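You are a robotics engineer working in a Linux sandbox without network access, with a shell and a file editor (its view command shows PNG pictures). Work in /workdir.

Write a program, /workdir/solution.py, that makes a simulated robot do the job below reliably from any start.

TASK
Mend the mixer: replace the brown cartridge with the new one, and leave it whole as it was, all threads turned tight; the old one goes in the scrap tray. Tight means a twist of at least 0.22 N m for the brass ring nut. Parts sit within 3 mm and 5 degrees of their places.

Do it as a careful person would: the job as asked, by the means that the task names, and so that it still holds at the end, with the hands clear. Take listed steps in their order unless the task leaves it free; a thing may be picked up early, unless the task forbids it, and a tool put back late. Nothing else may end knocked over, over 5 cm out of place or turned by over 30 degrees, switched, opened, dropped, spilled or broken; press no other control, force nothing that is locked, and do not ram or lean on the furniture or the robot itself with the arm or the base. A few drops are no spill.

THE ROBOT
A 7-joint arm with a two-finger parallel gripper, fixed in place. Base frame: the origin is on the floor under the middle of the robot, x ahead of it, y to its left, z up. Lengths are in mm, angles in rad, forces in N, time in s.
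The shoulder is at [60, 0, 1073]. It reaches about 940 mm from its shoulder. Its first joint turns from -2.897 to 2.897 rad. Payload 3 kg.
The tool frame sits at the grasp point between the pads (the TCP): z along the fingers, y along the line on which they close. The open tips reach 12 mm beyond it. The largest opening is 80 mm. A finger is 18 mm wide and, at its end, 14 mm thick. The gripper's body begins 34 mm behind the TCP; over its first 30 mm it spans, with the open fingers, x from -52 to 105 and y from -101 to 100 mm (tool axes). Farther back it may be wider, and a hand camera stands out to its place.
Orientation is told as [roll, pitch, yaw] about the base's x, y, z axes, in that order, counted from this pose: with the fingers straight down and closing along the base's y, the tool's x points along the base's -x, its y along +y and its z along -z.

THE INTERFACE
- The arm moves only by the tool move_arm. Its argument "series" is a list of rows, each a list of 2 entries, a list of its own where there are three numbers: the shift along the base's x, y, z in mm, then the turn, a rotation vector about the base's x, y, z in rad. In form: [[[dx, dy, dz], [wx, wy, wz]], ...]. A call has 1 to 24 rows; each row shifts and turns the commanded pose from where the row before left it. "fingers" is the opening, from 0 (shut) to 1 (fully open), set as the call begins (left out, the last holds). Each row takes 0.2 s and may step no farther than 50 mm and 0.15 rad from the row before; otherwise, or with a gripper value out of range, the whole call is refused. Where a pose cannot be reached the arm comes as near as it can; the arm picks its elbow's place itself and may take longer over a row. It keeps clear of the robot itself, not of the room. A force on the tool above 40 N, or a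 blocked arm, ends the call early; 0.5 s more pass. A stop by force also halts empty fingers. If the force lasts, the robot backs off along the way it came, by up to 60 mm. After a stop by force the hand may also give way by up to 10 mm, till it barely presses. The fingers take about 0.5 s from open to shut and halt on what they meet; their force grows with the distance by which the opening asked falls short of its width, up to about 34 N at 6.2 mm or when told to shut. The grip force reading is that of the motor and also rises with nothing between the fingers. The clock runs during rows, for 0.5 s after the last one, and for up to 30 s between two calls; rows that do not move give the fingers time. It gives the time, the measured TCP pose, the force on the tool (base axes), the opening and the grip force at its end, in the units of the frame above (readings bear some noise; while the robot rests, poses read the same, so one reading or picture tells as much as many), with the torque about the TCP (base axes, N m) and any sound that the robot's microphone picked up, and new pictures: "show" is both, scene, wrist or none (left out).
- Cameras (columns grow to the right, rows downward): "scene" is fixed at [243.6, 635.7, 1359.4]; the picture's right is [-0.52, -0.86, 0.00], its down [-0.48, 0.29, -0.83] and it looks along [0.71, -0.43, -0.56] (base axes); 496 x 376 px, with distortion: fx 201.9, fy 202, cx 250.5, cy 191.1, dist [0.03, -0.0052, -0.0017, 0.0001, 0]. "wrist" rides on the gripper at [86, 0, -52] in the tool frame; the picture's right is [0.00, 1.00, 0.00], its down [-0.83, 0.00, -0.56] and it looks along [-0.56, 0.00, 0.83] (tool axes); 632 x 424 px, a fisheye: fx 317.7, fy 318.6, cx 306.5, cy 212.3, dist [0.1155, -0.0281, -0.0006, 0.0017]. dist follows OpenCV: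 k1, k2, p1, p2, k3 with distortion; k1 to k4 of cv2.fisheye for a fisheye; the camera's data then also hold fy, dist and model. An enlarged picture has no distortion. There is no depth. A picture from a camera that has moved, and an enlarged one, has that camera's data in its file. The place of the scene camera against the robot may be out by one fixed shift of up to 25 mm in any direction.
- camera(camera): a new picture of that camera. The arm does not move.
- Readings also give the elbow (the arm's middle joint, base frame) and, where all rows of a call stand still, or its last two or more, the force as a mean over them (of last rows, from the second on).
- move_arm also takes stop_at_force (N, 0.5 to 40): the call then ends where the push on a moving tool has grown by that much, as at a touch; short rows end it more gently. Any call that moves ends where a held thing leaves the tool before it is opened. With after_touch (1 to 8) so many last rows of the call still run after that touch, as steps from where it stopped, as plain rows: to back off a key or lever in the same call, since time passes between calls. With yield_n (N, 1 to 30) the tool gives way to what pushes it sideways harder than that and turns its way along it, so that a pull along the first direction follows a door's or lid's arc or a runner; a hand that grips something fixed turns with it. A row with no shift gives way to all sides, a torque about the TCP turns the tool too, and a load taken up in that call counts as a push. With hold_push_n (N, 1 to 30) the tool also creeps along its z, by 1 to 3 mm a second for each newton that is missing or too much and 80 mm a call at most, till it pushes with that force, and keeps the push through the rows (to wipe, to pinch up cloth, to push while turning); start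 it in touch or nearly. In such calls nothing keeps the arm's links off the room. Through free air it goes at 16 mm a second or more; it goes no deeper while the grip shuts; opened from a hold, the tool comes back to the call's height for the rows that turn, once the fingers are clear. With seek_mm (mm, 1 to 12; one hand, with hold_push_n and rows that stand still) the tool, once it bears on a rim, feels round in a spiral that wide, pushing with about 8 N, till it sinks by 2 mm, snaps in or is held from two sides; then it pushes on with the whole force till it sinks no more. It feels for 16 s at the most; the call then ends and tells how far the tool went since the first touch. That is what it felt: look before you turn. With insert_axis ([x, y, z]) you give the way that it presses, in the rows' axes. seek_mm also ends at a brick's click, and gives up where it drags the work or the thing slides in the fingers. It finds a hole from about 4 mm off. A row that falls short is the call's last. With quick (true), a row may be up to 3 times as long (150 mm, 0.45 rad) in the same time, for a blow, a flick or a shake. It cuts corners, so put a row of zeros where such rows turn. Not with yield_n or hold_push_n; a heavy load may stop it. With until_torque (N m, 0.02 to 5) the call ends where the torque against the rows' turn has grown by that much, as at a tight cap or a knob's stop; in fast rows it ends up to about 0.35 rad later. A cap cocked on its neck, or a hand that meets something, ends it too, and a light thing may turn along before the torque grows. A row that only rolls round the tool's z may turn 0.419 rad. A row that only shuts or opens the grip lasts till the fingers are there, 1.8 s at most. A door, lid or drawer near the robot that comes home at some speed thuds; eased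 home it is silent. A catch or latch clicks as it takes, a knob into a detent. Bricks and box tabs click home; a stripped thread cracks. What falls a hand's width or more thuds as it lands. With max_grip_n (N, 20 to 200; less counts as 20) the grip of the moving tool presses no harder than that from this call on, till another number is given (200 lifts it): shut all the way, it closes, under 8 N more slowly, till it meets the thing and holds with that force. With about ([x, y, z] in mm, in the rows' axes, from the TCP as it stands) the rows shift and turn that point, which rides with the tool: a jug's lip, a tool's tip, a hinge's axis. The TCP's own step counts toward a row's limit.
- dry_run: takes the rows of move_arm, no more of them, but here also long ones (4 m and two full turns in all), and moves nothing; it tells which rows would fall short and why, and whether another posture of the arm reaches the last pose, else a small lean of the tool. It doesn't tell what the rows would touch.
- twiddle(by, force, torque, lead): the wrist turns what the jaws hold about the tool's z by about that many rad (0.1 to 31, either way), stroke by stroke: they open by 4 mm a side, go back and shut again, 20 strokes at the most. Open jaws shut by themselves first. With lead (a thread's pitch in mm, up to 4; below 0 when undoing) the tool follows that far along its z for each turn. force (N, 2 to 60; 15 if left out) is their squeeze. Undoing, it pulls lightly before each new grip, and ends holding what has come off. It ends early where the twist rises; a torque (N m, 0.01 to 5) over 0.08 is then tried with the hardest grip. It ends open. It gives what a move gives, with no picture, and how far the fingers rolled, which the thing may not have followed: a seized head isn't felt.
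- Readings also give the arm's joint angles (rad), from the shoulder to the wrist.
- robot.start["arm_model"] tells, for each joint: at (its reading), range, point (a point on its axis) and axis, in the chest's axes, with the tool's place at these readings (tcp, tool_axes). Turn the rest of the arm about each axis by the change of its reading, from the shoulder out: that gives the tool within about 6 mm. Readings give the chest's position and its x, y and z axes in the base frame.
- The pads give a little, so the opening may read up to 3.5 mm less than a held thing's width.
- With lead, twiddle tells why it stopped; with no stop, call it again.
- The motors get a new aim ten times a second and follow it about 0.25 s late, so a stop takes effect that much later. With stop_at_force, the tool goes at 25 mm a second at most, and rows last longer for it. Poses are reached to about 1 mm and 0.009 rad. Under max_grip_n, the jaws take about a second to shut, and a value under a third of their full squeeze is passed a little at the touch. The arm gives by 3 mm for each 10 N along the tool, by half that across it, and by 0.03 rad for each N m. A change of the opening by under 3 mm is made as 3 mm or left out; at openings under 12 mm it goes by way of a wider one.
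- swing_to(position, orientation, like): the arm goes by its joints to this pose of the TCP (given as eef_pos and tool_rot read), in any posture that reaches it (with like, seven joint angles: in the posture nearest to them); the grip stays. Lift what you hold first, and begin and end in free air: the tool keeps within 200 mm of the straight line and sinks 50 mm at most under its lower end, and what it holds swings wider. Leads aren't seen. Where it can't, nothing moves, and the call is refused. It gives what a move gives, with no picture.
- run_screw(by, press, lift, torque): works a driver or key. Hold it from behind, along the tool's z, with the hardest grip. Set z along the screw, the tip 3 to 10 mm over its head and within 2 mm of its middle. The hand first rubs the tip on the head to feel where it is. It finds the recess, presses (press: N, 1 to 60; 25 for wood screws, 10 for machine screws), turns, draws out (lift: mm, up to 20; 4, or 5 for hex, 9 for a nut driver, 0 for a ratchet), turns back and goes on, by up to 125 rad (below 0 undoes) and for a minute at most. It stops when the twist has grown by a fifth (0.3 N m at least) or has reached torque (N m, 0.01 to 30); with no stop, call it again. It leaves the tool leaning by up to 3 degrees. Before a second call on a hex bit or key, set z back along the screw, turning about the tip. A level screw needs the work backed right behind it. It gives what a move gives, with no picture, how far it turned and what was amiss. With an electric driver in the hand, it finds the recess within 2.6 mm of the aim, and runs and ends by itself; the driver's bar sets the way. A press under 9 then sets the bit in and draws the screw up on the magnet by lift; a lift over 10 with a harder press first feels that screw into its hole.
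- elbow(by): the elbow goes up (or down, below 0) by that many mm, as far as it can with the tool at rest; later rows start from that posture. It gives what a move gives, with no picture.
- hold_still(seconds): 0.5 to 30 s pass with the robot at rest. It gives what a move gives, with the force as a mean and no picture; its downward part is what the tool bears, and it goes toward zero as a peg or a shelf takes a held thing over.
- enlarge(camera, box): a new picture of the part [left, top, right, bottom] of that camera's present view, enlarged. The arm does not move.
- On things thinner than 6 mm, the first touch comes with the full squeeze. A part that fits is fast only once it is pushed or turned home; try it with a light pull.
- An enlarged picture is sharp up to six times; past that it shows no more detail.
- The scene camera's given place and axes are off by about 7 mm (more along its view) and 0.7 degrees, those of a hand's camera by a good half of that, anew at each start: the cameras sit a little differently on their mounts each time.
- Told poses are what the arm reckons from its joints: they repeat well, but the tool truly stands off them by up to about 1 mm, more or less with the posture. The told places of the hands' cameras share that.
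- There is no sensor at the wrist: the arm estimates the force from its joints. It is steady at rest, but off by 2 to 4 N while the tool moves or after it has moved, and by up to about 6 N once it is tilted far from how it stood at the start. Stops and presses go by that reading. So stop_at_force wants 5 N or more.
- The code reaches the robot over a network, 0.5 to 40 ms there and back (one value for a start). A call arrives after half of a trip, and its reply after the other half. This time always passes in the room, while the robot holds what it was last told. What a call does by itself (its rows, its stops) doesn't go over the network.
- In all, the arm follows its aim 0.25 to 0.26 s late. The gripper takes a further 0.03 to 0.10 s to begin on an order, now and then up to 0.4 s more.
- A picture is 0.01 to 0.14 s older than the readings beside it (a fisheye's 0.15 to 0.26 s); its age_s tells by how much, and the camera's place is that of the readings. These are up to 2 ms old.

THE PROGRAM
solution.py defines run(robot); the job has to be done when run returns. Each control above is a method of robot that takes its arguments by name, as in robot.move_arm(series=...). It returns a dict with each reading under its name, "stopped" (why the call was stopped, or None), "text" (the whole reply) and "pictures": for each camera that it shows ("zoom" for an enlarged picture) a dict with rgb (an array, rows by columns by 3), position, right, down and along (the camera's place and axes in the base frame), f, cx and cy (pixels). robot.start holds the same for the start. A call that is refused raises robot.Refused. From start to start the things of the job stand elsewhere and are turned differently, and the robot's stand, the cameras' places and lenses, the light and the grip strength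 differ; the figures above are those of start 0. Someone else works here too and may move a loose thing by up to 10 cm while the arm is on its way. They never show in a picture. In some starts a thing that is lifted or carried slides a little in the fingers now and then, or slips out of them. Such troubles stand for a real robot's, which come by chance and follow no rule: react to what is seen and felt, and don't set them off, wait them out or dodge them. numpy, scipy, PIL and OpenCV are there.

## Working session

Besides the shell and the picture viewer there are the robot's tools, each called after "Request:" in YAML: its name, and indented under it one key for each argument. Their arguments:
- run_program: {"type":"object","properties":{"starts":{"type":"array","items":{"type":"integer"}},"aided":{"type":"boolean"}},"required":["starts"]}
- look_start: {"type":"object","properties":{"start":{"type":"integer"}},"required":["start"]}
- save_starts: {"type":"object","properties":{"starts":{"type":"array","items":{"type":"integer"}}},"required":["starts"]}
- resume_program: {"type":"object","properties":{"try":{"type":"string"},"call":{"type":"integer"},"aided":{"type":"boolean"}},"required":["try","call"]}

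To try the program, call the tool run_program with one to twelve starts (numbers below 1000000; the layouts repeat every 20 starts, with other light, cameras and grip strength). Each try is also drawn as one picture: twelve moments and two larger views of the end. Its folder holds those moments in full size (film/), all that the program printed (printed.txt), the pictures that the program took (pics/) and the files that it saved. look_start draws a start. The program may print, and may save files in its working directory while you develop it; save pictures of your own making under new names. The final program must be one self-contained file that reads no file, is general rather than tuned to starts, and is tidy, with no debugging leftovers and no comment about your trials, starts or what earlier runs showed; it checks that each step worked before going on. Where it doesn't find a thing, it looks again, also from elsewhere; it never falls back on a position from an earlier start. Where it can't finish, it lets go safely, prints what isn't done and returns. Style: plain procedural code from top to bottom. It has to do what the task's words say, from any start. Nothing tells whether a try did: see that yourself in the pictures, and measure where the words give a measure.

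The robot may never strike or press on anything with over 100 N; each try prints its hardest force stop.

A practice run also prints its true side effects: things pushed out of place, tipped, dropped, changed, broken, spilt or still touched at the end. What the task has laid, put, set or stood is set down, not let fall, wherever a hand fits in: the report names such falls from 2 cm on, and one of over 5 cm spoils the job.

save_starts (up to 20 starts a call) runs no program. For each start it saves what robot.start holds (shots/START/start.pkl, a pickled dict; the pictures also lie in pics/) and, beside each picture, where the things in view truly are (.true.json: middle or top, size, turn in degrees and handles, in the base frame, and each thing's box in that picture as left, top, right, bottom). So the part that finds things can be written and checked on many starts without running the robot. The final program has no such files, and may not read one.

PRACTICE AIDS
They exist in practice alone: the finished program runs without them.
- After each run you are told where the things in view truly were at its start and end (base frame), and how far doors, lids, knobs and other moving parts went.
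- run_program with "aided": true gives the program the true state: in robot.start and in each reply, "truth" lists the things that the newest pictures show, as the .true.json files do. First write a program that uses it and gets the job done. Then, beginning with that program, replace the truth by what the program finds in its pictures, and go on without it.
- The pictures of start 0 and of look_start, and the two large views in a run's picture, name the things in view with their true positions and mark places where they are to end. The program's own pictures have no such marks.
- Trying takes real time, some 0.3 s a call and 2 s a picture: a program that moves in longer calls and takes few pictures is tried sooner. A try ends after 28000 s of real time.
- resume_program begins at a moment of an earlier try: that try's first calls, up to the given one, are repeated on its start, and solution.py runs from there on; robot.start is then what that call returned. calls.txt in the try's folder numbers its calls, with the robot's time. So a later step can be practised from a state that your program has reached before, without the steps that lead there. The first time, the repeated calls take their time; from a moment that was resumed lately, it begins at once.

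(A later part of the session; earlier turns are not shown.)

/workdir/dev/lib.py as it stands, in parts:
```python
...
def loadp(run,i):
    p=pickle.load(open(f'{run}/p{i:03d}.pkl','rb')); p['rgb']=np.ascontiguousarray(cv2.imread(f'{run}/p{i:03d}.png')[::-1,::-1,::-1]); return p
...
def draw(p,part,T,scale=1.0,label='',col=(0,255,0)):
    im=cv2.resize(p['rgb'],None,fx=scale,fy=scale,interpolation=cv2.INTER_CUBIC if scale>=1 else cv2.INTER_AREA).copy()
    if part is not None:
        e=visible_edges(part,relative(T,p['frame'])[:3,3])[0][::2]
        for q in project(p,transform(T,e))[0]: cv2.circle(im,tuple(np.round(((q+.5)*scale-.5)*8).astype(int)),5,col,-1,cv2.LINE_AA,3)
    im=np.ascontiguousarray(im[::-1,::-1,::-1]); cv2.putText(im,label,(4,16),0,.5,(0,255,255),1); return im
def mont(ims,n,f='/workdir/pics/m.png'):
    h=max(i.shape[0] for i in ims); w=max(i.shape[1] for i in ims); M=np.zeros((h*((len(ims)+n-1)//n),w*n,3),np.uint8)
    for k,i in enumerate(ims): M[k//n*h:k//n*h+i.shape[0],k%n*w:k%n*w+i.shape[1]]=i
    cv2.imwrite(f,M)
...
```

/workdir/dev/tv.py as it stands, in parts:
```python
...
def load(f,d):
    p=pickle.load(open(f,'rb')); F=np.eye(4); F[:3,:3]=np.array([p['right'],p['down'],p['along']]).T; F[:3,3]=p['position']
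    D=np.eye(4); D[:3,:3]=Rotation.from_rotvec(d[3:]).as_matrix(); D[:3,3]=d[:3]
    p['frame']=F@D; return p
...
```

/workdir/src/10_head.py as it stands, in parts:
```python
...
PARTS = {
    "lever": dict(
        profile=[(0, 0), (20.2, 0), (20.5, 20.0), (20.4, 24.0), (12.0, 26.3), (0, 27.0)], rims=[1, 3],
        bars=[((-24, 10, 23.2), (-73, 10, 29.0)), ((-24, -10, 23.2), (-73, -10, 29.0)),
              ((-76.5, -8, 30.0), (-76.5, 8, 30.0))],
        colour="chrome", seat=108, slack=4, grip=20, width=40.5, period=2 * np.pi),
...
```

```bash
cd /workdir; grep -v "^      #" runs/020_start3/log.txt | cut -c1-210 | head -190
```

```text
===== survey bench
    adjust 6 [545.56 330.38 750.76] 44.56 <[-0.0, 0.0, 0.0] [0.8, 0.2, 0.1]> 0.054
    adjust 12 [548.74 332.32 751.24] 44.3 <[1.3, 1.8, 1.3] [0.6, 0.1, 0.4]> 0.044
    adjust 17 [550.68 336.5  752.38] 44.75 <[1.9, 5.8, 3.2] [0.6, 0.3, -0.0]> 0.064
    adjust 22 [550.59 336.63 742.29] 44.78 <[2.0, -0.2, 11.4] [0.5, 0.3, -0.0]> 0.092
    adjust 28 [550.05 336.74 740.03] 44.86 <[1.3, -1.9, 12.9] [0.5, 0.4, -0.0]> 0.124
    adjust 34 [549.99 336.85 740.37] 44.88 <[1.4, -1.9, 12.6] [0.5, 0.4, -0.1]> 0.122
    adjust 38 [549.94 336.87 740.27] 44.89 <[1.5, -2.0, 12.7] [0.5, 0.4, -0.1]> 0.111
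    adjust 43 [550.07 337.1  740.38] 44.9 <[1.6, -1.8, 12.7] [0.5, 0.4, -0.1]> 0.137
  measure_mixer(<[-4.3, -3.3, 13.5] [0.0, 0.0, 0.8]>, ((., [0.0, 5.0, 135.2], [331.79, 405.98]), (., [0.0, -5.0, 135.2], [309.08, 410.02]), (., [34.0, 50.0, 6.0], [390.34, 243.63]), (., [34.0, -50.0, 6.0], [222
  find_mixer() -> None [#18 cpu 1.2]
   mixer [550.07 337.1  740.38] 44.9 mount <[1.6, -1.8, 12.7] [0.5, 0.4, -0.1]>  TRUE [-0.1, 1.4, 73.6] yaw 0 tilt 0
  tray_in(.) -> (<[-27.2, -243.6, 0.0] [0.0, 0.0, -18.4]>, [55.76, 67.14]) [#24 cpu 0.0]
  tray_in(.) -> (<[-27.0, -245.0, 0.0] [0.0, 0.0, -18.4]>, [56.39, 65.88]) [#24 cpu 0.0]
  tray_in(.) -> None [#24 cpu 0.0]
  part_candidates(., new cartridge) -> (<[-108.0, 131.2, 0.0] [0.0, 0.0, -0.0]>, <[-23.3, -39.7, 0.0] [0.0, 0.0, -0.0]>) [#24 cpu 0.0]
  part_candidates(., new cartridge) -> (<[-106.5, 131.9, 0.0] [0.0, 0.0, -0.0]>, <[195.2, -129.2, 0.0] [0.0, 0.0, -0.0]>, <[-14.0, 36.8, -0.0] [0.0, 0.0, -0.0]>, <[-15.0, -38.3, -0.0] [0.0, 0.0, -0.0]>) [#24 cp
  part_candidates(., new cartridge) -> (<[-106.0, 134.9, -0.0] [0.0, 0.0, -0.0]>, <[194.9, -117.0, 0.0] [0.0, 0.0, -0.0]>, <[-23.4, 39.0, 0.0] [0.0, 0.0, -0.0]>) [#24 cpu 0.0]
    fit p027 new cartridge <[-107.3, 132.1, 0.0] [0.0, 0.0, -0.0]> match 0.53
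    share 0.88
  inspect(new cartridge, <[-108.0, 131.2, 0.0] [0.0, 0.0, -0.0]>) -> <[-107.3, 132.1, 0.0] [0.0, 0.0, -0.0]> TRUE [-107.8, 133.2, -0.4] yaw -162 tilt 0 [#27 cpu 0.3]
  locate(new cartridge) -> <[-107.3, 132.1, 0.0] [0.0, 0.0, -0.0]> TRUE [-107.8, 133.2, -0.4] yaw -162 tilt 0 [#27 cpu 0.3]
  map_bench() -> None [#27 cpu 0.6]
  survey(bench) -> None [#27 cpu 1.8]
===== take_off lever
  choose_grip(lever, <[0.0, 0.0, 108.0] [0.0, 0.0, -0.0]>) -> <[0.0, 0.0, 128.0] [0.0, 0.0, -22.9]> [#27 cpu 0.0]
  grip(lever, <[0.0, 0.0, 128.0] [0.0, 0.0, -22.9]>) -> True [#31 cpu 0.0]
  pick_up(lever) -> 0.40 [#33 cpu 0.0]
  choose_spot(lever) -> <[40.0, 160.0, 0.0] [0.0, 0.0, -0.0]> [#33 cpu 0.1]
    fit p035 lever <[41.3, 159.2, 144.9] [-1.4, -1.6, 4.1]> match 0.35
  pose_in_hand(lever, 0.40) -> <[1.8, -0.0, -19.5] [-1.6, -1.5, 27.1]> TRUE [39.9, 160.6, 144.6] yaw 0 tilt 0 [#35 cpu 0.9]
      world <[41.3, 159.2, 144.9] [-1.4, -1.6, 4.1]>
  set_down(lever, <[40.0, 160.0, 0.0] [0.0, 0.0, -0.0]>, <[1.8, -0.0, -19.5] [-1.6, -1.5, 27.1]>) -> True [#39 cpu 0.0]
  park(lever, 0.40) -> True [#39 cpu 1.0]
  take_off(lever) -> None [#39 cpu 1.0]
===== take_off dome
  choose_grip(dome, <[0.0, 0.0, 74.0] [0.0, 0.0, -0.0]>) -> <[0.0, 0.0, 93.0] [0.0, 0.0, 0.0]> [#39 cpu 0.0]
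  grip(dome, <[0.0, 0.0, 93.0] [0.0, 0.0, 0.0]>) -> True [#43 cpu 0.0]
  pick_up(dome) -> -0.00 [#45 cpu 0.0]
  choose_spot(dome) -> <[100.0, 240.0, 0.0] [0.0, 0.0, -0.0]> [#45 cpu 0.2]
    fit p047 dome <[100.2, 239.9, 147.3] [0.0, -0.5, -0.1]> match 0.48
  pose_in_hand(dome, -0.00) -> <[-0.5, -0.0, -18.0] [-0.1, -0.4, 0.0]> TRUE [99.9, 240.6, 145.6] yaw 0 tilt 0 [#47 cpu 0.7]
      world <[100.2, 239.9, 147.3] [0.0, -0.5, -0.1]>
  set_down(dome, <[100.0, 240.0, 0.0] [0.0, 0.0, -0.0]>, <[-0.5, -0.0, -18.0] [-0.1, -0.4, 0.0]>) -> True [#51 cpu 0.0]
  park(dome, -0.00) -> True [#51 cpu 0.8]
  take_off(dome) -> None [#51 cpu 0.9]
===== take_off ring
    fit p054 ring <[0.7, -0.1, 91.4] [-0.3, 0.4, -0.2]> match 0.53
    share 0.77
  inspect(ring, <[0.0, 0.0, 92.0] [0.0, 0.0, -0.0]>) -> <[0.7, -0.1, 91.4] [-0.3, 0.4, -0.2]> TRUE [-0.1, 1.4, 91.6] yaw 0 tilt 0 [#54 cpu 1.0]
  locate(ring) -> <[0.7, -0.1, 91.4] [-0.3, 0.4, -0.2]> TRUE [-0.1, 1.4, 91.6] yaw 0 tilt 0 [#54 cpu 1.0]
  choose_grip(ring, <[0.0, 0.0, 92.0] [0.0, 0.0, -0.2]>) -> <[0.0, 0.0, 106.0] [0.0, 0.0, -0.2]> [#54 cpu 0.0]
  grip(ring, <[0.0, 0.0, 106.0] [0.0, 0.0, -0.2]>) -> True [#58 cpu 0.0]
  pick_up(ring) -> -0.00 [#60 cpu 0.0]
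  choose_spot(ring) -> <[0.0, 280.0, 0.0] [0.0, 0.0, -0.0]> [#60 cpu 0.2]
    fit p062 ring <[1.8, 280.1, 150.6] [0.0, -0.2, -0.2]> match 0.59
  pose_in_hand(ring, -0.00) -> <[1.4, -0.4, -13.7] [-0.1, -0.4, 0.0]> TRUE [0.1, 280.7, 149.6] yaw 0 tilt 0 [#62 cpu 0.7]
      world <[1.8, 280.1, 150.6] [0.0, -0.2, -0.2]>
  set_down(ring, <[0.0, 280.0, 0.0] [0.0, 0.0, -0.0]>, <[1.4, -0.4, -13.7] [-0.1, -0.4, 0.0]>) -> True [#66 cpu 0.0]
  park(ring, -0.00) -> True [#66 cpu 0.9]
  take_off(ring) -> None [#66 cpu 1.9]
===== take_off nut
  grip(nut, <[0.0, 0.0, 93.5] [0.0, 0.0, -68.8]>) -> True [#70 cpu 0.0]
  unscrew_nut() -> True [#110 cpu 0.1]
  pick_up(nut) -> -0.00 [#112 cpu 0.1]
  choose_spot(nut) -> <[-100.0, 280.0, 0.0] [0.0, 0.0, -0.0]> [#112 cpu 0.2]
    fit p114 nut <[-99.9, 279.6, 144.9] [-0.1, -0.3, 0.0]> match 0.68
  pose_in_hand(nut, -0.00) -> <[0.1, -0.2, -19.5] [0.1, -0.1, -0.2]> TRUE [-100.3, 280.5, 143.6] yaw -47 tilt 0 [#114 cpu 0.5]
      world <[-99.9, 279.6, 144.9] [-0.1, -0.3, 0.0]>
  set_down(nut, <[-100.0, 280.0, 0.0] [0.0, 0.0, -0.2]>, <[0.1, -0.2, -19.5] [0.1, -0.1, -0.2]>) -> True [#118 cpu 0.0]
  park(nut, -0.00) -> True [#118 cpu 0.7]
  take_off(nut) -> None [#118 cpu 0.9]
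===== scrap old cartridge
  choose_grip(old cartridge, <[0.0, 0.0, 58.0] [0.0, 0.0, -0.0]>) -> <[0.0, 0.0, 118.0] [0.0, 0.0, -0.0]> [#118 cpu 0.0]
  grip(old cartridge, <[0.0, 0.0, 118.0] [0.0, 0.0, -0.0]>) -> True [#122 cpu 0.0]
  pick_up(old cartridge) -> 0.00 [#124 cpu 0.0]
  tray_in(.) -> (<[-27.8, -243.4, 0.0] [0.0, 0.0, -18.4]>, [55.13, 67.14]) [#126 cpu 0.0]
  find_tray() -> (<[-27.8, -243.4, 0.0] [0.0, 0.0, -18.4]>, [55.13, 67.14]) [#126 cpu 0.0]
    fit p127 old cartridge <[-77.4, -244.5, 119.4] [0.0, -0.8, 0.4]> match 0.39
  pose_in_hand(old cartridge, 0.00) -> <[1.4, 0.0, -59.9] [0.1, -1.1, -0.0]> TRUE [-78.3, -244.1, 119.6] yaw 0 tilt 0 [#127 cpu 0.6]
      world <[-77.4, -244.5, 119.4] [0.0, -0.8, 0.4]>
  choose_tray_spot(<[1.4, 0.0, -59.9] [0.1, -1.1, -0.0]>) -> <[-27.8, -243.4, 4.0] [0.1, -1.1, -32.2]> [#127 cpu 0.0]
  set_down(old cartridge, <[-27.8, -243.4, 4.0] [0.1, -1.1, -32.2]>, <[1.4, 0.0, -59.9] [0.1, -1.1, -0.0]>) -> True [#132 cpu 0.0]
    fit p135 old cartridge <[-28.0, -242.7, 4.0] [0.0, 0.0, -32.2]> match 0.50
    share 0.81
  inspect(old cartridge, <[-27.8, -243.4, 4.0] [0.1, -1.1, -32.2]>) -> <[-28.0, -242.7, 4.0] [0.0, 0.0, -32.2]> TRUE [-28.6, -241.8, 3.6] yaw -32 tilt 0 [#135 cpu 0.3]
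  locate(old cartridge) -> <[-28.0, -242.7, 4.0] [0.0, 0.0, -32.2]> TRUE [-28.6, -241.8, 3.6] yaw -32 tilt 0 [#135 cpu 0.3]
  scrap(old cartridge) -> None [#135 cpu 1.0]
===== put_on new cartridge
    fit p138 new cartridge <[-107.3, 132.1, 0.0] [0.0, 0.0, -0.0]> match 0.54
    share 0.88
  inspect(new cartridge, <[-107.3, 132.1, 0.0] [0.0, 0.0, -0.0]>) -> <[-107.3, 132.1, 0.0] [0.0, 0.0, -0.0]> TRUE [-107.8, 133.2, -0.4] yaw -162 tilt 0 [#138 cpu 0.3]
  locate(new cartridge) -> <[-107.3, 132.1, 0.0] [0.0, 0.0, -0.0]> TRUE [-107.8, 133.2, -0.4] yaw -162 tilt 0 [#138 cpu 0.4]
    fit p140 new cartridge <[-107.3, 132.0, 0.0] [0.0, 0.0, -0.0]> match 0.57
    fit p142 new cartridge <[-107.4, 132.0, 0.0] [0.0, 0.0, -0.0]> match 0.55
    fit p144 new cartridge <[-107.4, 132.1, 0.0] [0.0, 0.0, -0.0]> match 0.54
  find_key(<[-107.3, 132.1, 0.0] [0.0, 0.0, -0.0]>) -> <[-107.4, 132.1, 0.0] [0.0, 0.0, -161.9]> TRUE [-107.8, 133.2, -0.4] yaw -162 tilt 0 [#144 cpu 3.2]
  choose_grip(new cartridge, <[-107.4, 132.1, 0.0] [0.0, 0.0, -161.9]>) -> <[-107.4, 132.1, 60.0] [0.0, 0.0, -71.9]> [#144 cpu 0.0]
  grip(new cartridge, <[-107.4, 132.1, 60.0] [0.0, 0.0, -71.9]>) -> True [#148 cpu 0.0]
  pick_up(new cartridge) -> -1.57 [#150 cpu 3.3]
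    fit p152 new cartridge <[1.8, -0.3, 105.7] [-0.3, -0.0, -0.2]> match 0.41
  pose_in_hand(new cartridge, -1.57) -> <[-0.6, -0.1, -60.0] [-0.4, 0.3, -90.0]> TRUE [1.2, -0.0, 105.6] yaw 0 tilt 0 [#152 cpu 0.6]
      world <[1.8, -0.3, 105.7] [-0.3, -0.0, -0.2]>
  lower_into_place(new cartridge, <[-0.4, 0.2, 118.0] [-0.3, -0.4, 90.0]>) -> True [#156 cpu 0.0]
  press_home(new cartridge, <[-0.4, 0.2, 118.0] [-0.3, -0.4, 90.0]>) -> True [#167 cpu 0.0]
  install(new cartridge, -1.57) -> True [#170 cpu 0.7]
    fit p173 new cartridge <[0.3, -0.1, 60.2] [-0.2, -1.1, 0.0]> match 0.48
    share 0.70
  inspect(new cartridge, <[0.0, 0.0, 58.0] [0.0, 0.0, -0.0]>) -> <[0.3, -0.1, 60.2] [-0.2, -1.1, 0.0]> TRUE [0.5, 0.7, 57.6] yaw 0 tilt 0 [#173 cpu 0.6]
  locate(new cartridge) -> <[0.3, -0.1, 60.2] [-0.2, -1.1, 0.0]> TRUE [0.5, 0.7, 57.6] yaw 0 tilt 0 [#173 cpu 0.6]
  choose_grip(new cartridge, <[0.3, -0.1, 60.2] [-0.2, -1.1, 0.0]>) -> <[0.3, -0.1, 120.2] [0.0, 0.0, 0.0]> [#173 cpu 0.0]
  grip(new cartridge, <[0.3, -0.1, 120.2] [0.0, 0.0, 0.0]>) -> True [#177 cpu 0.0]
  pick_up(new cartridge) -> 0.00 [#179 cpu 0.0]
    fit p181 new cartridge <[0.6, -1.1, 102.9] [-0.4, 0.6, 0.2]> match 0.44
  pose_in_hand(new cartridge, 0.00) -> <[0.4, -0.2, -61.8] [-0.0, 0.6, -0.0]> TRUE [-0.2, -0.0, 102.6] yaw 0 tilt 0 [#181 cpu 0.6]
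      world <[0.6, -1.1, 102.9] [-0.4, 0.6, 0.2]>
  lower_into_place(new cartridge, <[-1.1, 0.2, 119.8] [0.0, -0.6, -0.0]>) -> True [#183 cpu 0.0]
  press_home(new cartridge, <[-1.1, 0.2, 119.8] [0.0, -0.6, -0.0]>) -> True [#197 cpu 0.0]
  install(new cartridge, 0.00) -> True [#200 cpu 0.7]
    fit p203 new cartridge <[0.2, 0.0, 60.1] [-0.0, -1.2, 0.0]> match 0.48
    share 0.70
  inspect(new cartridge, <[0.0, 0.0, 58.0] [0.0, 0.0, -0.0]>) -> <[0.2, 0.0, 60.1] [-0.0, -1.2, 0.0]> TRUE [0.5, 0.7, 57.6] yaw 0 tilt 0 [#203 cpu 0.6]
  locate(new cartridge) -> <[0.2, 0.0, 60.1] [-0.0, -1.2, 0.0]> TRUE [0.5, 0.7, 57.6] yaw 0 tilt 0 [#203 cpu 0.6]
  choose_grip(new cartridge, <[0.2, 0.0, 60.1] [-0.0, -1.2, 0.0]>) -> <[0.2, 0.0, 120.1] [0.0, 0.0, 0.0]> [#203 cpu 0.0]
  grip(new cartridge, <[0.2, 0.0, 120.1] [0.0, 0.0, 0.0]>) -> True [#207 cpu 0.0]
  pick_up(new cartridge) -> 0.00 [#209 cpu 0.0]
    fit p211 new cartridge <[0.3, 0.1, 103.2] [0.0, 0.7, -0.2]> match 0.44
  pose_in_hand(new cartridge, 0.00) -> <[0.1, 0.4, -62.3] [0.4, 0.7, 0.0]> TRUE [0.5, 0.7, 102.6] yaw 0 tilt 0 [#211 cpu 0.6]
      world <[0.3, 0.1, 103.2] [0.0, 0.7, -0.2]>
  lower_into_place(new cartridge, <[-0.9, 0.0, 120.3] [-0.4, -0.7, 0.0]>) -> True [#213 cpu 0.0]
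  press_home(new cartridge, <[-0.9, 0.0, 120.3] [-0.4, -0.7, 0.0]>) -> True [#225 cpu 0.0]
  install(new cartridge, 0.00) -> True [#228 cpu 0.6]
    fit p231 new cartridge <[0.4, 0.3, 60.2] [-0.0, -1.2, 0.0]> match 0.47
    share 0.70
  inspect(new cartridge, <[0.0, 0.0, 58.0] [0.0, 0.0, -0.0]>) -> <[0.4, 0.3, 60.2] [-0.0, -1.2, 0.0]> TRUE [0.5, 0.7, 57.6] yaw 0 tilt 0 [#231 cpu 0.6]
  locate(new cartridge) -> <[0.4, 0.3, 60.2] [-0.0, -1.2, 0.0]> TRUE [0.5, 0.7, 57.6] yaw 0 tilt 0 [#231 cpu 0.6]
  choose_grip(new cartridge, <[0.4, 0.3, 60.2] [-0.0, -1.2, 0.0]>) -> <[0.4, 0.3, 120.2] [0.0, 0.0, 0.0]> [#231 cpu 0.0]
  grip(new cartridge, <[0.4, 0.3, 120.2] [0.0, 0.0, 0.0]>) -> True [#235 cpu 0.0]
  pick_up(new cartridge) -> 0.00 [#237 cpu 0.0]
    fit p239 new cartridge <[0.7, -0.9, 102.7] [0.1, 0.6, 0.1]> match 0.45
  pose_in_hand(new cartridge, 0.00) -> <[-0.1, 0.4, -62.0] [0.5, 0.7, 0.0]> TRUE [-0.2, -0.0, 102.6] yaw 0 tilt 0 [#239 cpu 0.6]
      world <[0.7, -0.9, 102.7] [0.1, 0.6, 0.1]>
  lower_into_place(new cartridge, <[-0.6, 0.1, 120.0] [-0.5, -0.7, -0.0]>) -> True [#241 cpu 0.0]
  press_home(new cartridge, <[-0.6, 0.1, 120.0] [-0.5, -0.7, -0.0]>) -> True [#255 cpu 0.0]
  install(new cartridge, 0.00) -> True [#258 cpu 0.7]
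    fit p261 new cartridge <[-1.0, -0.5, 60.3] [-0.6, 0.8, -0.0]> match 0.47
    share 0.71
  inspect(new cartridge, <[0.0, 0.0, 58.0] [0.0, 0.0, -0.0]>) -> <[-1.0, -0.5, 60.3] [-0.6, 0.8, -0.0]> TRUE [0.5, 0.7, 57.6] yaw 0 tilt 0 [#261 cpu 0.7]
  locate(new cartridge) -> <[-1.0, -0.5, 60.3] [-0.6, 0.8, -0.0]> TRUE [0.5, 0.7, 57.6] yaw 0 tilt 0 [#261 cpu 0.7]
  choose_grip(new cartridge, <[-1.0, -0.5, 60.3] [-0.6, 0.8, -0.0]>) -> <[-1.0, -0.5, 120.3] [0.0, 0.0, -0.0]> [#261 cpu 0.0]
  grip(new cartridge, <[-1.0, -0.5, 120.3] [0.0, 0.0, -0.0]>) -> True [#265 cpu 0.0]
  pick_up(new cartridge) -> 0.00 [#267 cpu 0.0]
    fit p269 new cartridge <[1.0, 0.4, 102.4] [0.4, 0.6, 0.1]> match 0.44
  pose_in_hand(new cartridge, 0.00) -> <[1.5, 0.1, -62.6] [0.3, 0.7, 0.0]> TRUE [0.5, 0.7, 101.6] yaw 0 tilt 1 [#269 cpu 0.7]
      world <[1.0, 0.4, 102.4] [0.4, 0.6, 0.1]>
  lower_into_place(new cartridge, <[-2.3, 0.2, 120.6] [-0.3, -0.7, 0.0]>) -> True [#271 cpu 0.0]
  press_home(new cartridge, <[-2.3, 0.2, 120.6] [-0.3, -0.7, 0.0]>) -> True [#285 cpu 0.0]
  install(new cartridge, 0.00) -> True [#288 cpu 0.7]
    fit p291 new cartridge <[-1.1, -0.3, 60.1] [-0.6, 0.8, -0.0]> match 0.48
    share 0.69
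  inspect(new cartridge, <[0.0, 0.0, 58.0] [0.0, 0.0, -0.0]>) -> <[-1.1, -0.3, 60.1] [-0.6, 0.8, -0.0]> TRUE [0.5, 0.7, 57.6] yaw 0 tilt 0 [#291 cpu 0.6]
  locate(new cartridge) -> <[-1.1, -0.3, 60.1] [-0.6, 0.8, -0.0]> TRUE [0.5, 0.7, 57.6] yaw 0 tilt 0 [#291 cpu 0.6]
  give_up() -> None [#292 cpu 0.0]
Stopped because the new cartridge does not go home. Not done: put on the new cartridge, put on the nut, put on the ring, put on the dome, put on the lever.
END {'name': 'cartridge', 'centre': [551.0, 339.0, 832.0], 'size': [35.0, 38.0, 68.0], 'yaw': -45.0, 'tilt': 0, 'foot_top_z': [798.0, 866.0]}
END {'name': 'red limit ring', 'centre': [351.0, 535.0, 745.0], 'size': [33.0, 33.0, 10.0], 'yaw': -44.0, 'tilt': 0, 'foot_top_z': [740.0, 750.0]}
END {'name': 'brass ring nut', 'centre': [281.0, 465.0, 748.0], 'size': [47.0, 47.0, 16.0], 'yaw': -92.0, 'tilt': 0, 'foot_top_z': [740.0, 756.0]}
END {'name': 'chrome dome', 'centre': [451.0, 578.0, 756.0], 'size': [52.0, 52.0, 31.0], 'yaw': -45.0, 'tilt': 0, 'foot_top_z': [740.0, 771.0]}
END {'name': 'chrome lever', 'centre': [442.0, 461.0, 756.0], 'size': [42.0, 98.0, 31.0], 'yaw': -49.0, 'tilt': 0, 'foot_top_z': [740.0, 771.0]}
END {'name': 'brown cartridge', 'centre': [702.0, 146.0, 778.0], 'size': [35.0, 38.0, 68.0], 'yaw': -77.0, 'tilt': 0, 'foot_top_z': [744.0, 812.0]}
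END {'name': 'scrap tray', 'top': [701.0, 146.0, 744.0], 'size': [124.0, 104.0], 'yaw': -63.0}
END {'name': 'tap leaflet', 'centre': [759.0, 475.0, 873.0], 'size': [420.0, 193.0, 265.0], 'yaw': -41.0, 'tilt': 0, 'foot_top_z': [740.0, 1005.0]}
END {'name': 'scrap tray', 'centre': [701.0, 146.0, 753.0], 'size': [130.0, 110.0, 26.0], 'yaw': -63.0, 'tilt': 0, 'foot_top_z': [740.0, 766.0]}
```

```bash
cd /workdir && cat > dev/ov.py <<'E'
exec(open('/workdir/dev/lib.py').read())
run=sys.argv[1]; want=[int(a) for a in sys.argv[2:]]
F=pickle.load(open(f'{run}/fits.pkl','rb')); ims=[]
F=[f for f in F if not want or f['id'] in want]
n=len(F); sc=1 if n<=3 else .75 if n<=8 else .6 if n<=15 else .42
for f in F: ims.append(draw(loadp(run,f['id']),PARTS[f['name']],f['place'],sc,f"{f['id']} {f['match']:.2f}"))
mont(ims,3 if n<=3 else 4 if n<=8 else 5 if n<=15 else 7)
E
python dev/ov.py runs/020_start3 27 35 47 54 62 114 152 173
```

```text
(no output)
```

View /workdir/pics/m.png

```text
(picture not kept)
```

```bash
cd /workdir && grep -E "^      #(2[89]|3[0-9]|6[7-9]|7[0-9]|10[0-9]|11[0-2]|15[1-9]|16[0-9]|170) " runs/020_start3/log.txt | cut -c7-230
```

```text
#28 t35.9 d[168.7, -16.4, -0.2] w-0.40 {'fingers': 0.78} <[-0.3, -0.0, 164.4] [-0.1, 0.0, -23.0]> F [1.6, 1.6, 0.0] Tz -0.07 o 61.9 0.0  
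#29 t37.0 d[0.2, 0.2, -0.4] w0.00  <[-0.4, 0.1, 164.5] [-0.1, 0.0, -23.0]> F [1.6, 1.5, 0.2] Tz -0.07 o 61.9 0.1  
#30 t39.3 d[0.4, 0.2, -36.5] w0.00 {'stop_at_force': 12} <[0.2, -0.0, 127.5] [-0.1, 0.0, -23.0]> F [0.5, -0.4, 0.9] Tz 0.06 o 61.9 0.0  
#31 t40.7 d[0, 0, 0] w0.00 {'fingers': 0.0} <[0.2, -0.2, 127.6] [0.2, 0.0, -23.0]> F [0.6, -0.3, 0.6] Tz 0.03 o 40.5 42.3  
#32 t43.2 d[0.0, 0.0, 28.0] w0.00  <[0.3, -0.3, 155.4] [0.2, 0.0, -23.0]> F [-0.5, -0.8, -0.4] Tz -0.11 o 40.5 41.2  ['heard: pop']
#33 t44.0 d[0.0, 0.0, 9.0] w0.00  <[0.2, -0.1, 164.4] [0.2, 0.0, -23.0]> F [-1.3, -1.2, -0.8] Tz -0.13 o 40.5 41.8  
#34 t46.0 d[-84.6, 141.6, 0.0] w-0.00  <[39.6, 159.8, 164.4] [0.2, 0.0, -23.0]> F [0.6, 0.0, -0.5] Tz -0.06 o 40.5 41.5  
#36 t49.0 d[-0.8, -0.2, -128.9] w-0.07  <[40.2, 160.6, 35.6] [0.5, 2.1, -26.9]> F [-0.3, 0.1, -0.1] Tz 0.0 o 40.5 41.9  
#37 t51.5 d[-0.7, -1.1, -28.1] w-0.00 {'stop_at_force': 7} <[39.4, 160.7, 19.9] [0.8, 1.7, -26.9]> F [-0.1, 2.4, -0.1] Tz -0.01 o 40.5 41.9 STOP stopped in row 10: the force on the tool changed by as much as was asked; the c
#38 t52.6 d[0, 0, 0] w0.00 {'fingers': 0.78} <[39.4, 160.7, 19.8] [0.8, 1.7, -26.9]> F [-0.1, 2.4, 0.1] Tz 0.0 o 62.6 0.0  
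#39 t54.8 d[0.0, 0.0, 145.2] w0.00  <[38.9, 160.4, 165.1] [0.8, 1.7, -26.9]> F [-0.5, 1.5, 1.8] Tz -0.09 o 62.6 0.1  
#67 t104.9 d[198.4, -197.8, 0.0] w-1.20 {'fingers': 0.87} <[-0.5, 0.5, 164.8] [0.0, 0.3, -68.8]> F [0.2, 1.1, 1.6] Tz -0.04 o 69.7 0.1  
#68 t106.2 d[0.8, 0.0, -35.3] w0.00  <[-0.3, 0.0, 129.7] [-0.3, -0.1, -68.7]> F [1.2, -0.6, 0.5] Tz -0.15 o 69.7 0.1  
#69 t108.6 d[0.3, 0.2, -36.2] w-0.00 {'stop_at_force': 12} <[0.5, 0.5, 93.8] [0.1, 0.0, -68.7]> F [0.0, 1.1, -0.3] Tz 0.04 o 69.7 0.0  
#70 t109.9 d[0, 0, 0] w0.00 {'fingers': 0.0} <[-0.3, 0.2, 93.7] [0.0, 0.0, -68.7]> F [0.0, 1.5, -0.7] Tz 0.15 o 46.9 42.0  
#71 t110.8 d[0.0, 0.0, 3.5] w0.00  <[-0.4, 0.1, 93.7] [0.0, 0.0, -68.6]> F [2.2, 3.4, -7.7] Tz 0.13 o 46.9 41.9  
#72 t116.2 d[0.0, 0.0, 0.6] w2.40  <[-0.5, 0.5, 94.0] [0.0, 0.3, 68.7]> F [-5.1, -2.6, -6.0] Tz -0.07 o 46.9 42.2  
#73 t118.2 d[0, 0, 0] w0.00 {'fingers': 0.87} <[-0.4, 0.4, 94.1] [0.0, 0.3, 68.9]> F [-0.6, -0.8, 0.5] Tz -0.12 o 68.7 0.0  
#74 t122.9 d[0.6, 0.0, -0.0] w-2.40  <[0.1, 0.2, 97.2] [0.1, -0.2, -68.9]> F [-1.3, 2.1, -0.6] Tz -0.15 o 68.7 0.1  
#75 t124.2 d[0.1, -0.2, -3.1] w0.00 {'fingers': 0.0} <[-0.2, 0.0, 97.0] [0.1, -0.2, -68.9]> F [-3.6, 0.1, 7.0] Tz -0.14 o 46.9 41.3  
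#76 t125.2 d[0.0, 0.0, 3.5] w0.00  <[-0.2, 0.0, 97.0] [0.1, -0.2, -68.9]> F [-1.8, 1.4, -0.4] Tz -0.11 o 46.9 42.4  
#77 t130.5 d[0.0, 0.0, 0.6] w2.40  <[-0.3, 0.1, 97.3] [0.0, 0.0, 69.0]> F [-4.6, -2.8, 2.8] Tz -0.04 o 46.9 41.3  
#78 t131.8 d[0.0, 0.0, 10.0] w0.00 {'stop_at_force': 10} <[-0.3, 0.1, 97.3] [0.1, 0.0, 69.0]> F [-3.6, -2.5, 2.0] Tz -0.02 o 46.9 41.8 STOP stopped in row 4: the force on the tool changed by as much as was asked; the command
#79 t132.9 d[0, 0, 0] w0.00 {'fingers': 0.87} <[0.8, -0.1, 97.3] [0.1, 0.0, 69.0]> F [0.2, -0.2, 1.7] Tz -0.07 o 69.0 0.0  
#100 t190.2 d[0, 0, 0] w0.00 {'fingers': 0.87} <[-0.2, 0.9, 98.7] [-0.1, 0.1, 69.2]> F [0.7, 0.3, -0.6] Tz -0.07 o 69.4 0.0  
#101 t194.9 d[0.8, -0.5, -1.8] w-2.41  <[-0.5, 0.3, 97.7] [0.1, -0.1, -68.9]> F [-0.2, 0.9, -0.3] Tz -0.12 o 69.4 0.0  
#102 t196.2 d[0.6, 0.2, -0.8] w0.00 {'fingers': 0.0} <[-0.4, 0.1, 97.7] [0.1, -0.1, -68.9]> F [-3.4, -0.9, 0.8] Tz -0.12 o 46.9 41.7  
#103 t197.2 d[0.0, 0.0, 3.5] w0.00  <[-0.4, 0.1, 97.7] [0.1, -0.1, -68.9]> F [-2.6, -0.2, -6.9] Tz -0.12 o 46.9 42.0  
#104 t202.5 d[0.0, 0.0, 0.6] w2.40  <[-0.5, 0.3, 98.1] [0.0, 0.1, 68.5]> F [-3.8, 0.1, -9.1] Tz -0.1 o 46.9 41.6  
#105 t204.5 d[0, 0, 0] w0.00 {'fingers': 0.87} <[-0.5, 0.3, 98.1] [0.0, 0.1, 68.5]> F [-0.2, -0.2, -0.8] Tz -0.15 o 69.0 0.1  
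#106 t209.2 d[0.6, 0.1, -0.6] w-2.40  <[1.1, -0.1, 100.8] [0.0, 0.0, -68.7]> F [1.1, 1.4, 0.6] Tz -0.14 o 69.0 0.1  
#107 t210.6 d[-0.8, -0.7, -3.3] w-0.00 {'fingers': 0.0} <[-0.0, -0.2, 100.1] [0.0, -0.1, -68.7]> F [-0.9, -0.1, 7.9] Tz -0.15 o 46.9 41.8  
#108 t211.5 d[0.0, 0.0, 3.5] w0.00  <[-0.0, -0.2, 100.1] [0.0, -0.1, -68.7]> F [1.9, 2.0, -0.4] Tz -0.16 o 46.9 42.5  
#109 t216.8 d[0.0, 0.0, 0.6] w2.40  <[-0.3, -0.0, 100.5] [-0.1, 0.0, 68.7]> F [-0.5, 1.6, 0.6] Tz -0.17 o 46.9 42.3  
#110 t218.4 d[0.0, 0.0, 10.0] w0.00 {'stop_at_force': 10} <[-0.7, -0.3, 110.8] [-0.1, 0.0, 68.6]> F [0.6, -0.6, -0.8] Tz -0.24 o 46.9 42.0  
#111 t220.9 d[0.0, 0.0, 28.0] w0.00  <[-0.8, 0.0, 138.7] [-0.1, 0.0, 68.6]> F [-0.5, 0.4, -0.2] Tz -0.19 o 46.9 41.6  
#112 t221.9 d[0.0, 0.0, 25.4] w0.00  <[-1.0, -0.2, 164.2] [0.0, 0.0, 68.6]> F [-0.3, 0.5, -0.6] Tz -0.23 o 46.9 41.6  
#151 t294.6 d[169.3, -17.8, 0.0] w2.83  <[1.4, 0.2, 165.6] [-0.3, -0.2, 89.8]> F [-1.2, 1.5, -0.6] Tz -0.13 o 9.9 42.0  
#153 t296.7 d[-1.2, -1.3, -17.7] w0.00  <[-0.9, -0.2, 148.2] [-0.3, -0.2, 90.3]> F [0.6, 0.3, -0.5] Tz -0.07 o 9.9 42.0  
#154 t298.2 d[0.1, 0.6, -35.3] w-0.01 {'stop_at_force': 9} <[-0.6, -0.2, 142.3] [-0.3, -0.2, 90.3]> F [0.8, 1.3, 0.4] Tz -0.14 o 9.9 42.1 STOP stopped in row 5: the force on the tool changed by as much as was asked; the comm
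#155 t299.4 d[-0.8, 1.1, 5.6] w-0.01  <[-0.5, 0.9, 147.4] [-0.4, -0.7, 89.8]> F [0.1, 2.0, 0.2] Tz -0.24 o 9.9 41.5  
#156 t302.4 d[-0.1, 0.2, -34.5] w0.00 {'stop_at_force': 9} <[-0.3, 0.6, 125.5] [-0.5, -0.2, 89.8]> F [0.9, 1.3, -0.4] Tz 0.02 o 9.9 41.6 STOP stopped in row 12: the force on the tool changed by as much as was asked; the comm
#157 t303.3 d[0.0, 0.0, -2.0] w0.00  <[-0.3, 0.5, 125.5] [-0.2, -0.2, 89.8]> F [3.1, 2.3, 1.7] Tz -0.01 o 9.9 42.3  
#158 t304.2 d[0.0, 0.0, -2.0] w0.00  <[-0.3, 0.5, 125.5] [-0.2, -0.2, 89.8]> F [1.9, 1.4, 6.3] Tz -0.08 o 9.9 42.1  
#159 t305.2 d[0.0, 0.0, -2.0] w0.00  <[-0.2, 0.6, 125.2] [-0.1, -0.2, 89.8]> F [0.3, -0.2, 10.8] Tz -0.01 o 9.9 42.1  
#160 t306.1 d[0.0, 0.0, -2.0] w0.00  <[-0.2, 0.6, 123.4] [-0.2, -0.2, 89.8]> F [0.7, -0.2, 11.5] Tz -0.06 o 9.9 41.8  
#161 t307.1 d[0.0, 0.0, -2.0] w0.00  <[0.1, 0.8, 121.2] [-0.2, -0.2, 89.8]> F [0.0, -0.3, 11.3] Tz -0.03 o 9.9 41.9  
#162 t308.0 d[0.0, 0.0, -2.0] w0.00  <[-0.0, 0.6, 119.1] [-0.2, -0.2, 89.8]> F [-0.2, 0.5, 11.5] Tz -0.02 o 9.9 42.5  
#163 t308.9 d[0.0, 0.0, -2.0] w0.00  <[0.0, 0.8, 117.5] [-0.1, -0.2, 89.8]> F [-1.0, 0.2, 14.4] Tz -0.09 o 9.9 42.0  
#164 t309.9 d[0.0, 0.0, -2.0] w0.00  <[0.1, 0.9, 117.5] [-0.1, -0.2, 89.8]> F [-2.4, -0.6, 18.1] Tz -0.11 o 9.9 42.1  
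#165 t310.8 d[0.0, 0.0, -2.0] w0.00  <[0.1, 0.9, 117.5] [-0.2, -0.2, 89.8]> F [-4.0, -2.3, 23.2] Tz -0.02 o 9.9 41.6  
#166 t311.7 d[0.0, 0.0, -2.0] w0.00  <[0.1, 0.9, 117.5] [-0.3, -0.2, 89.8]> F [-4.7, -2.6, 26.8] Tz -0.08 o 9.9 42.2  
#167 t312.7 d[0.0, 0.0, -2.0] w0.00  <[0.1, 0.9, 117.5] [-0.3, -0.2, 89.8]> F [-6.6, -4.3, 32.4] Tz 0.07 o 9.9 41.8  
#168 t313.8 d[0.0, 0.0, 13.0] w0.00  <[0.1, 0.9, 117.4] [-0.2, -0.2, 89.8]> F [2.3, 3.2, 2.3] Tz -0.03 o 9.9 42.0  
#169 t315.4 d[0, 0, 0] w0.00 {'fingers': 0.4} <[0.1, 0.9, 117.4] [-0.1, -0.3, 89.8]> F [-0.1, 1.0, 0.4] Tz -0.03 o 32.0 0.1  
#170 t316.5 d[0.0, 0.0, 47.6] w0.00  <[-0.8, 1.0, 164.7] [-0.1, -0.3, 89.8]> F [0.6, 1.6, 0.8] Tz -0.34 o 32.0 0.1  
```

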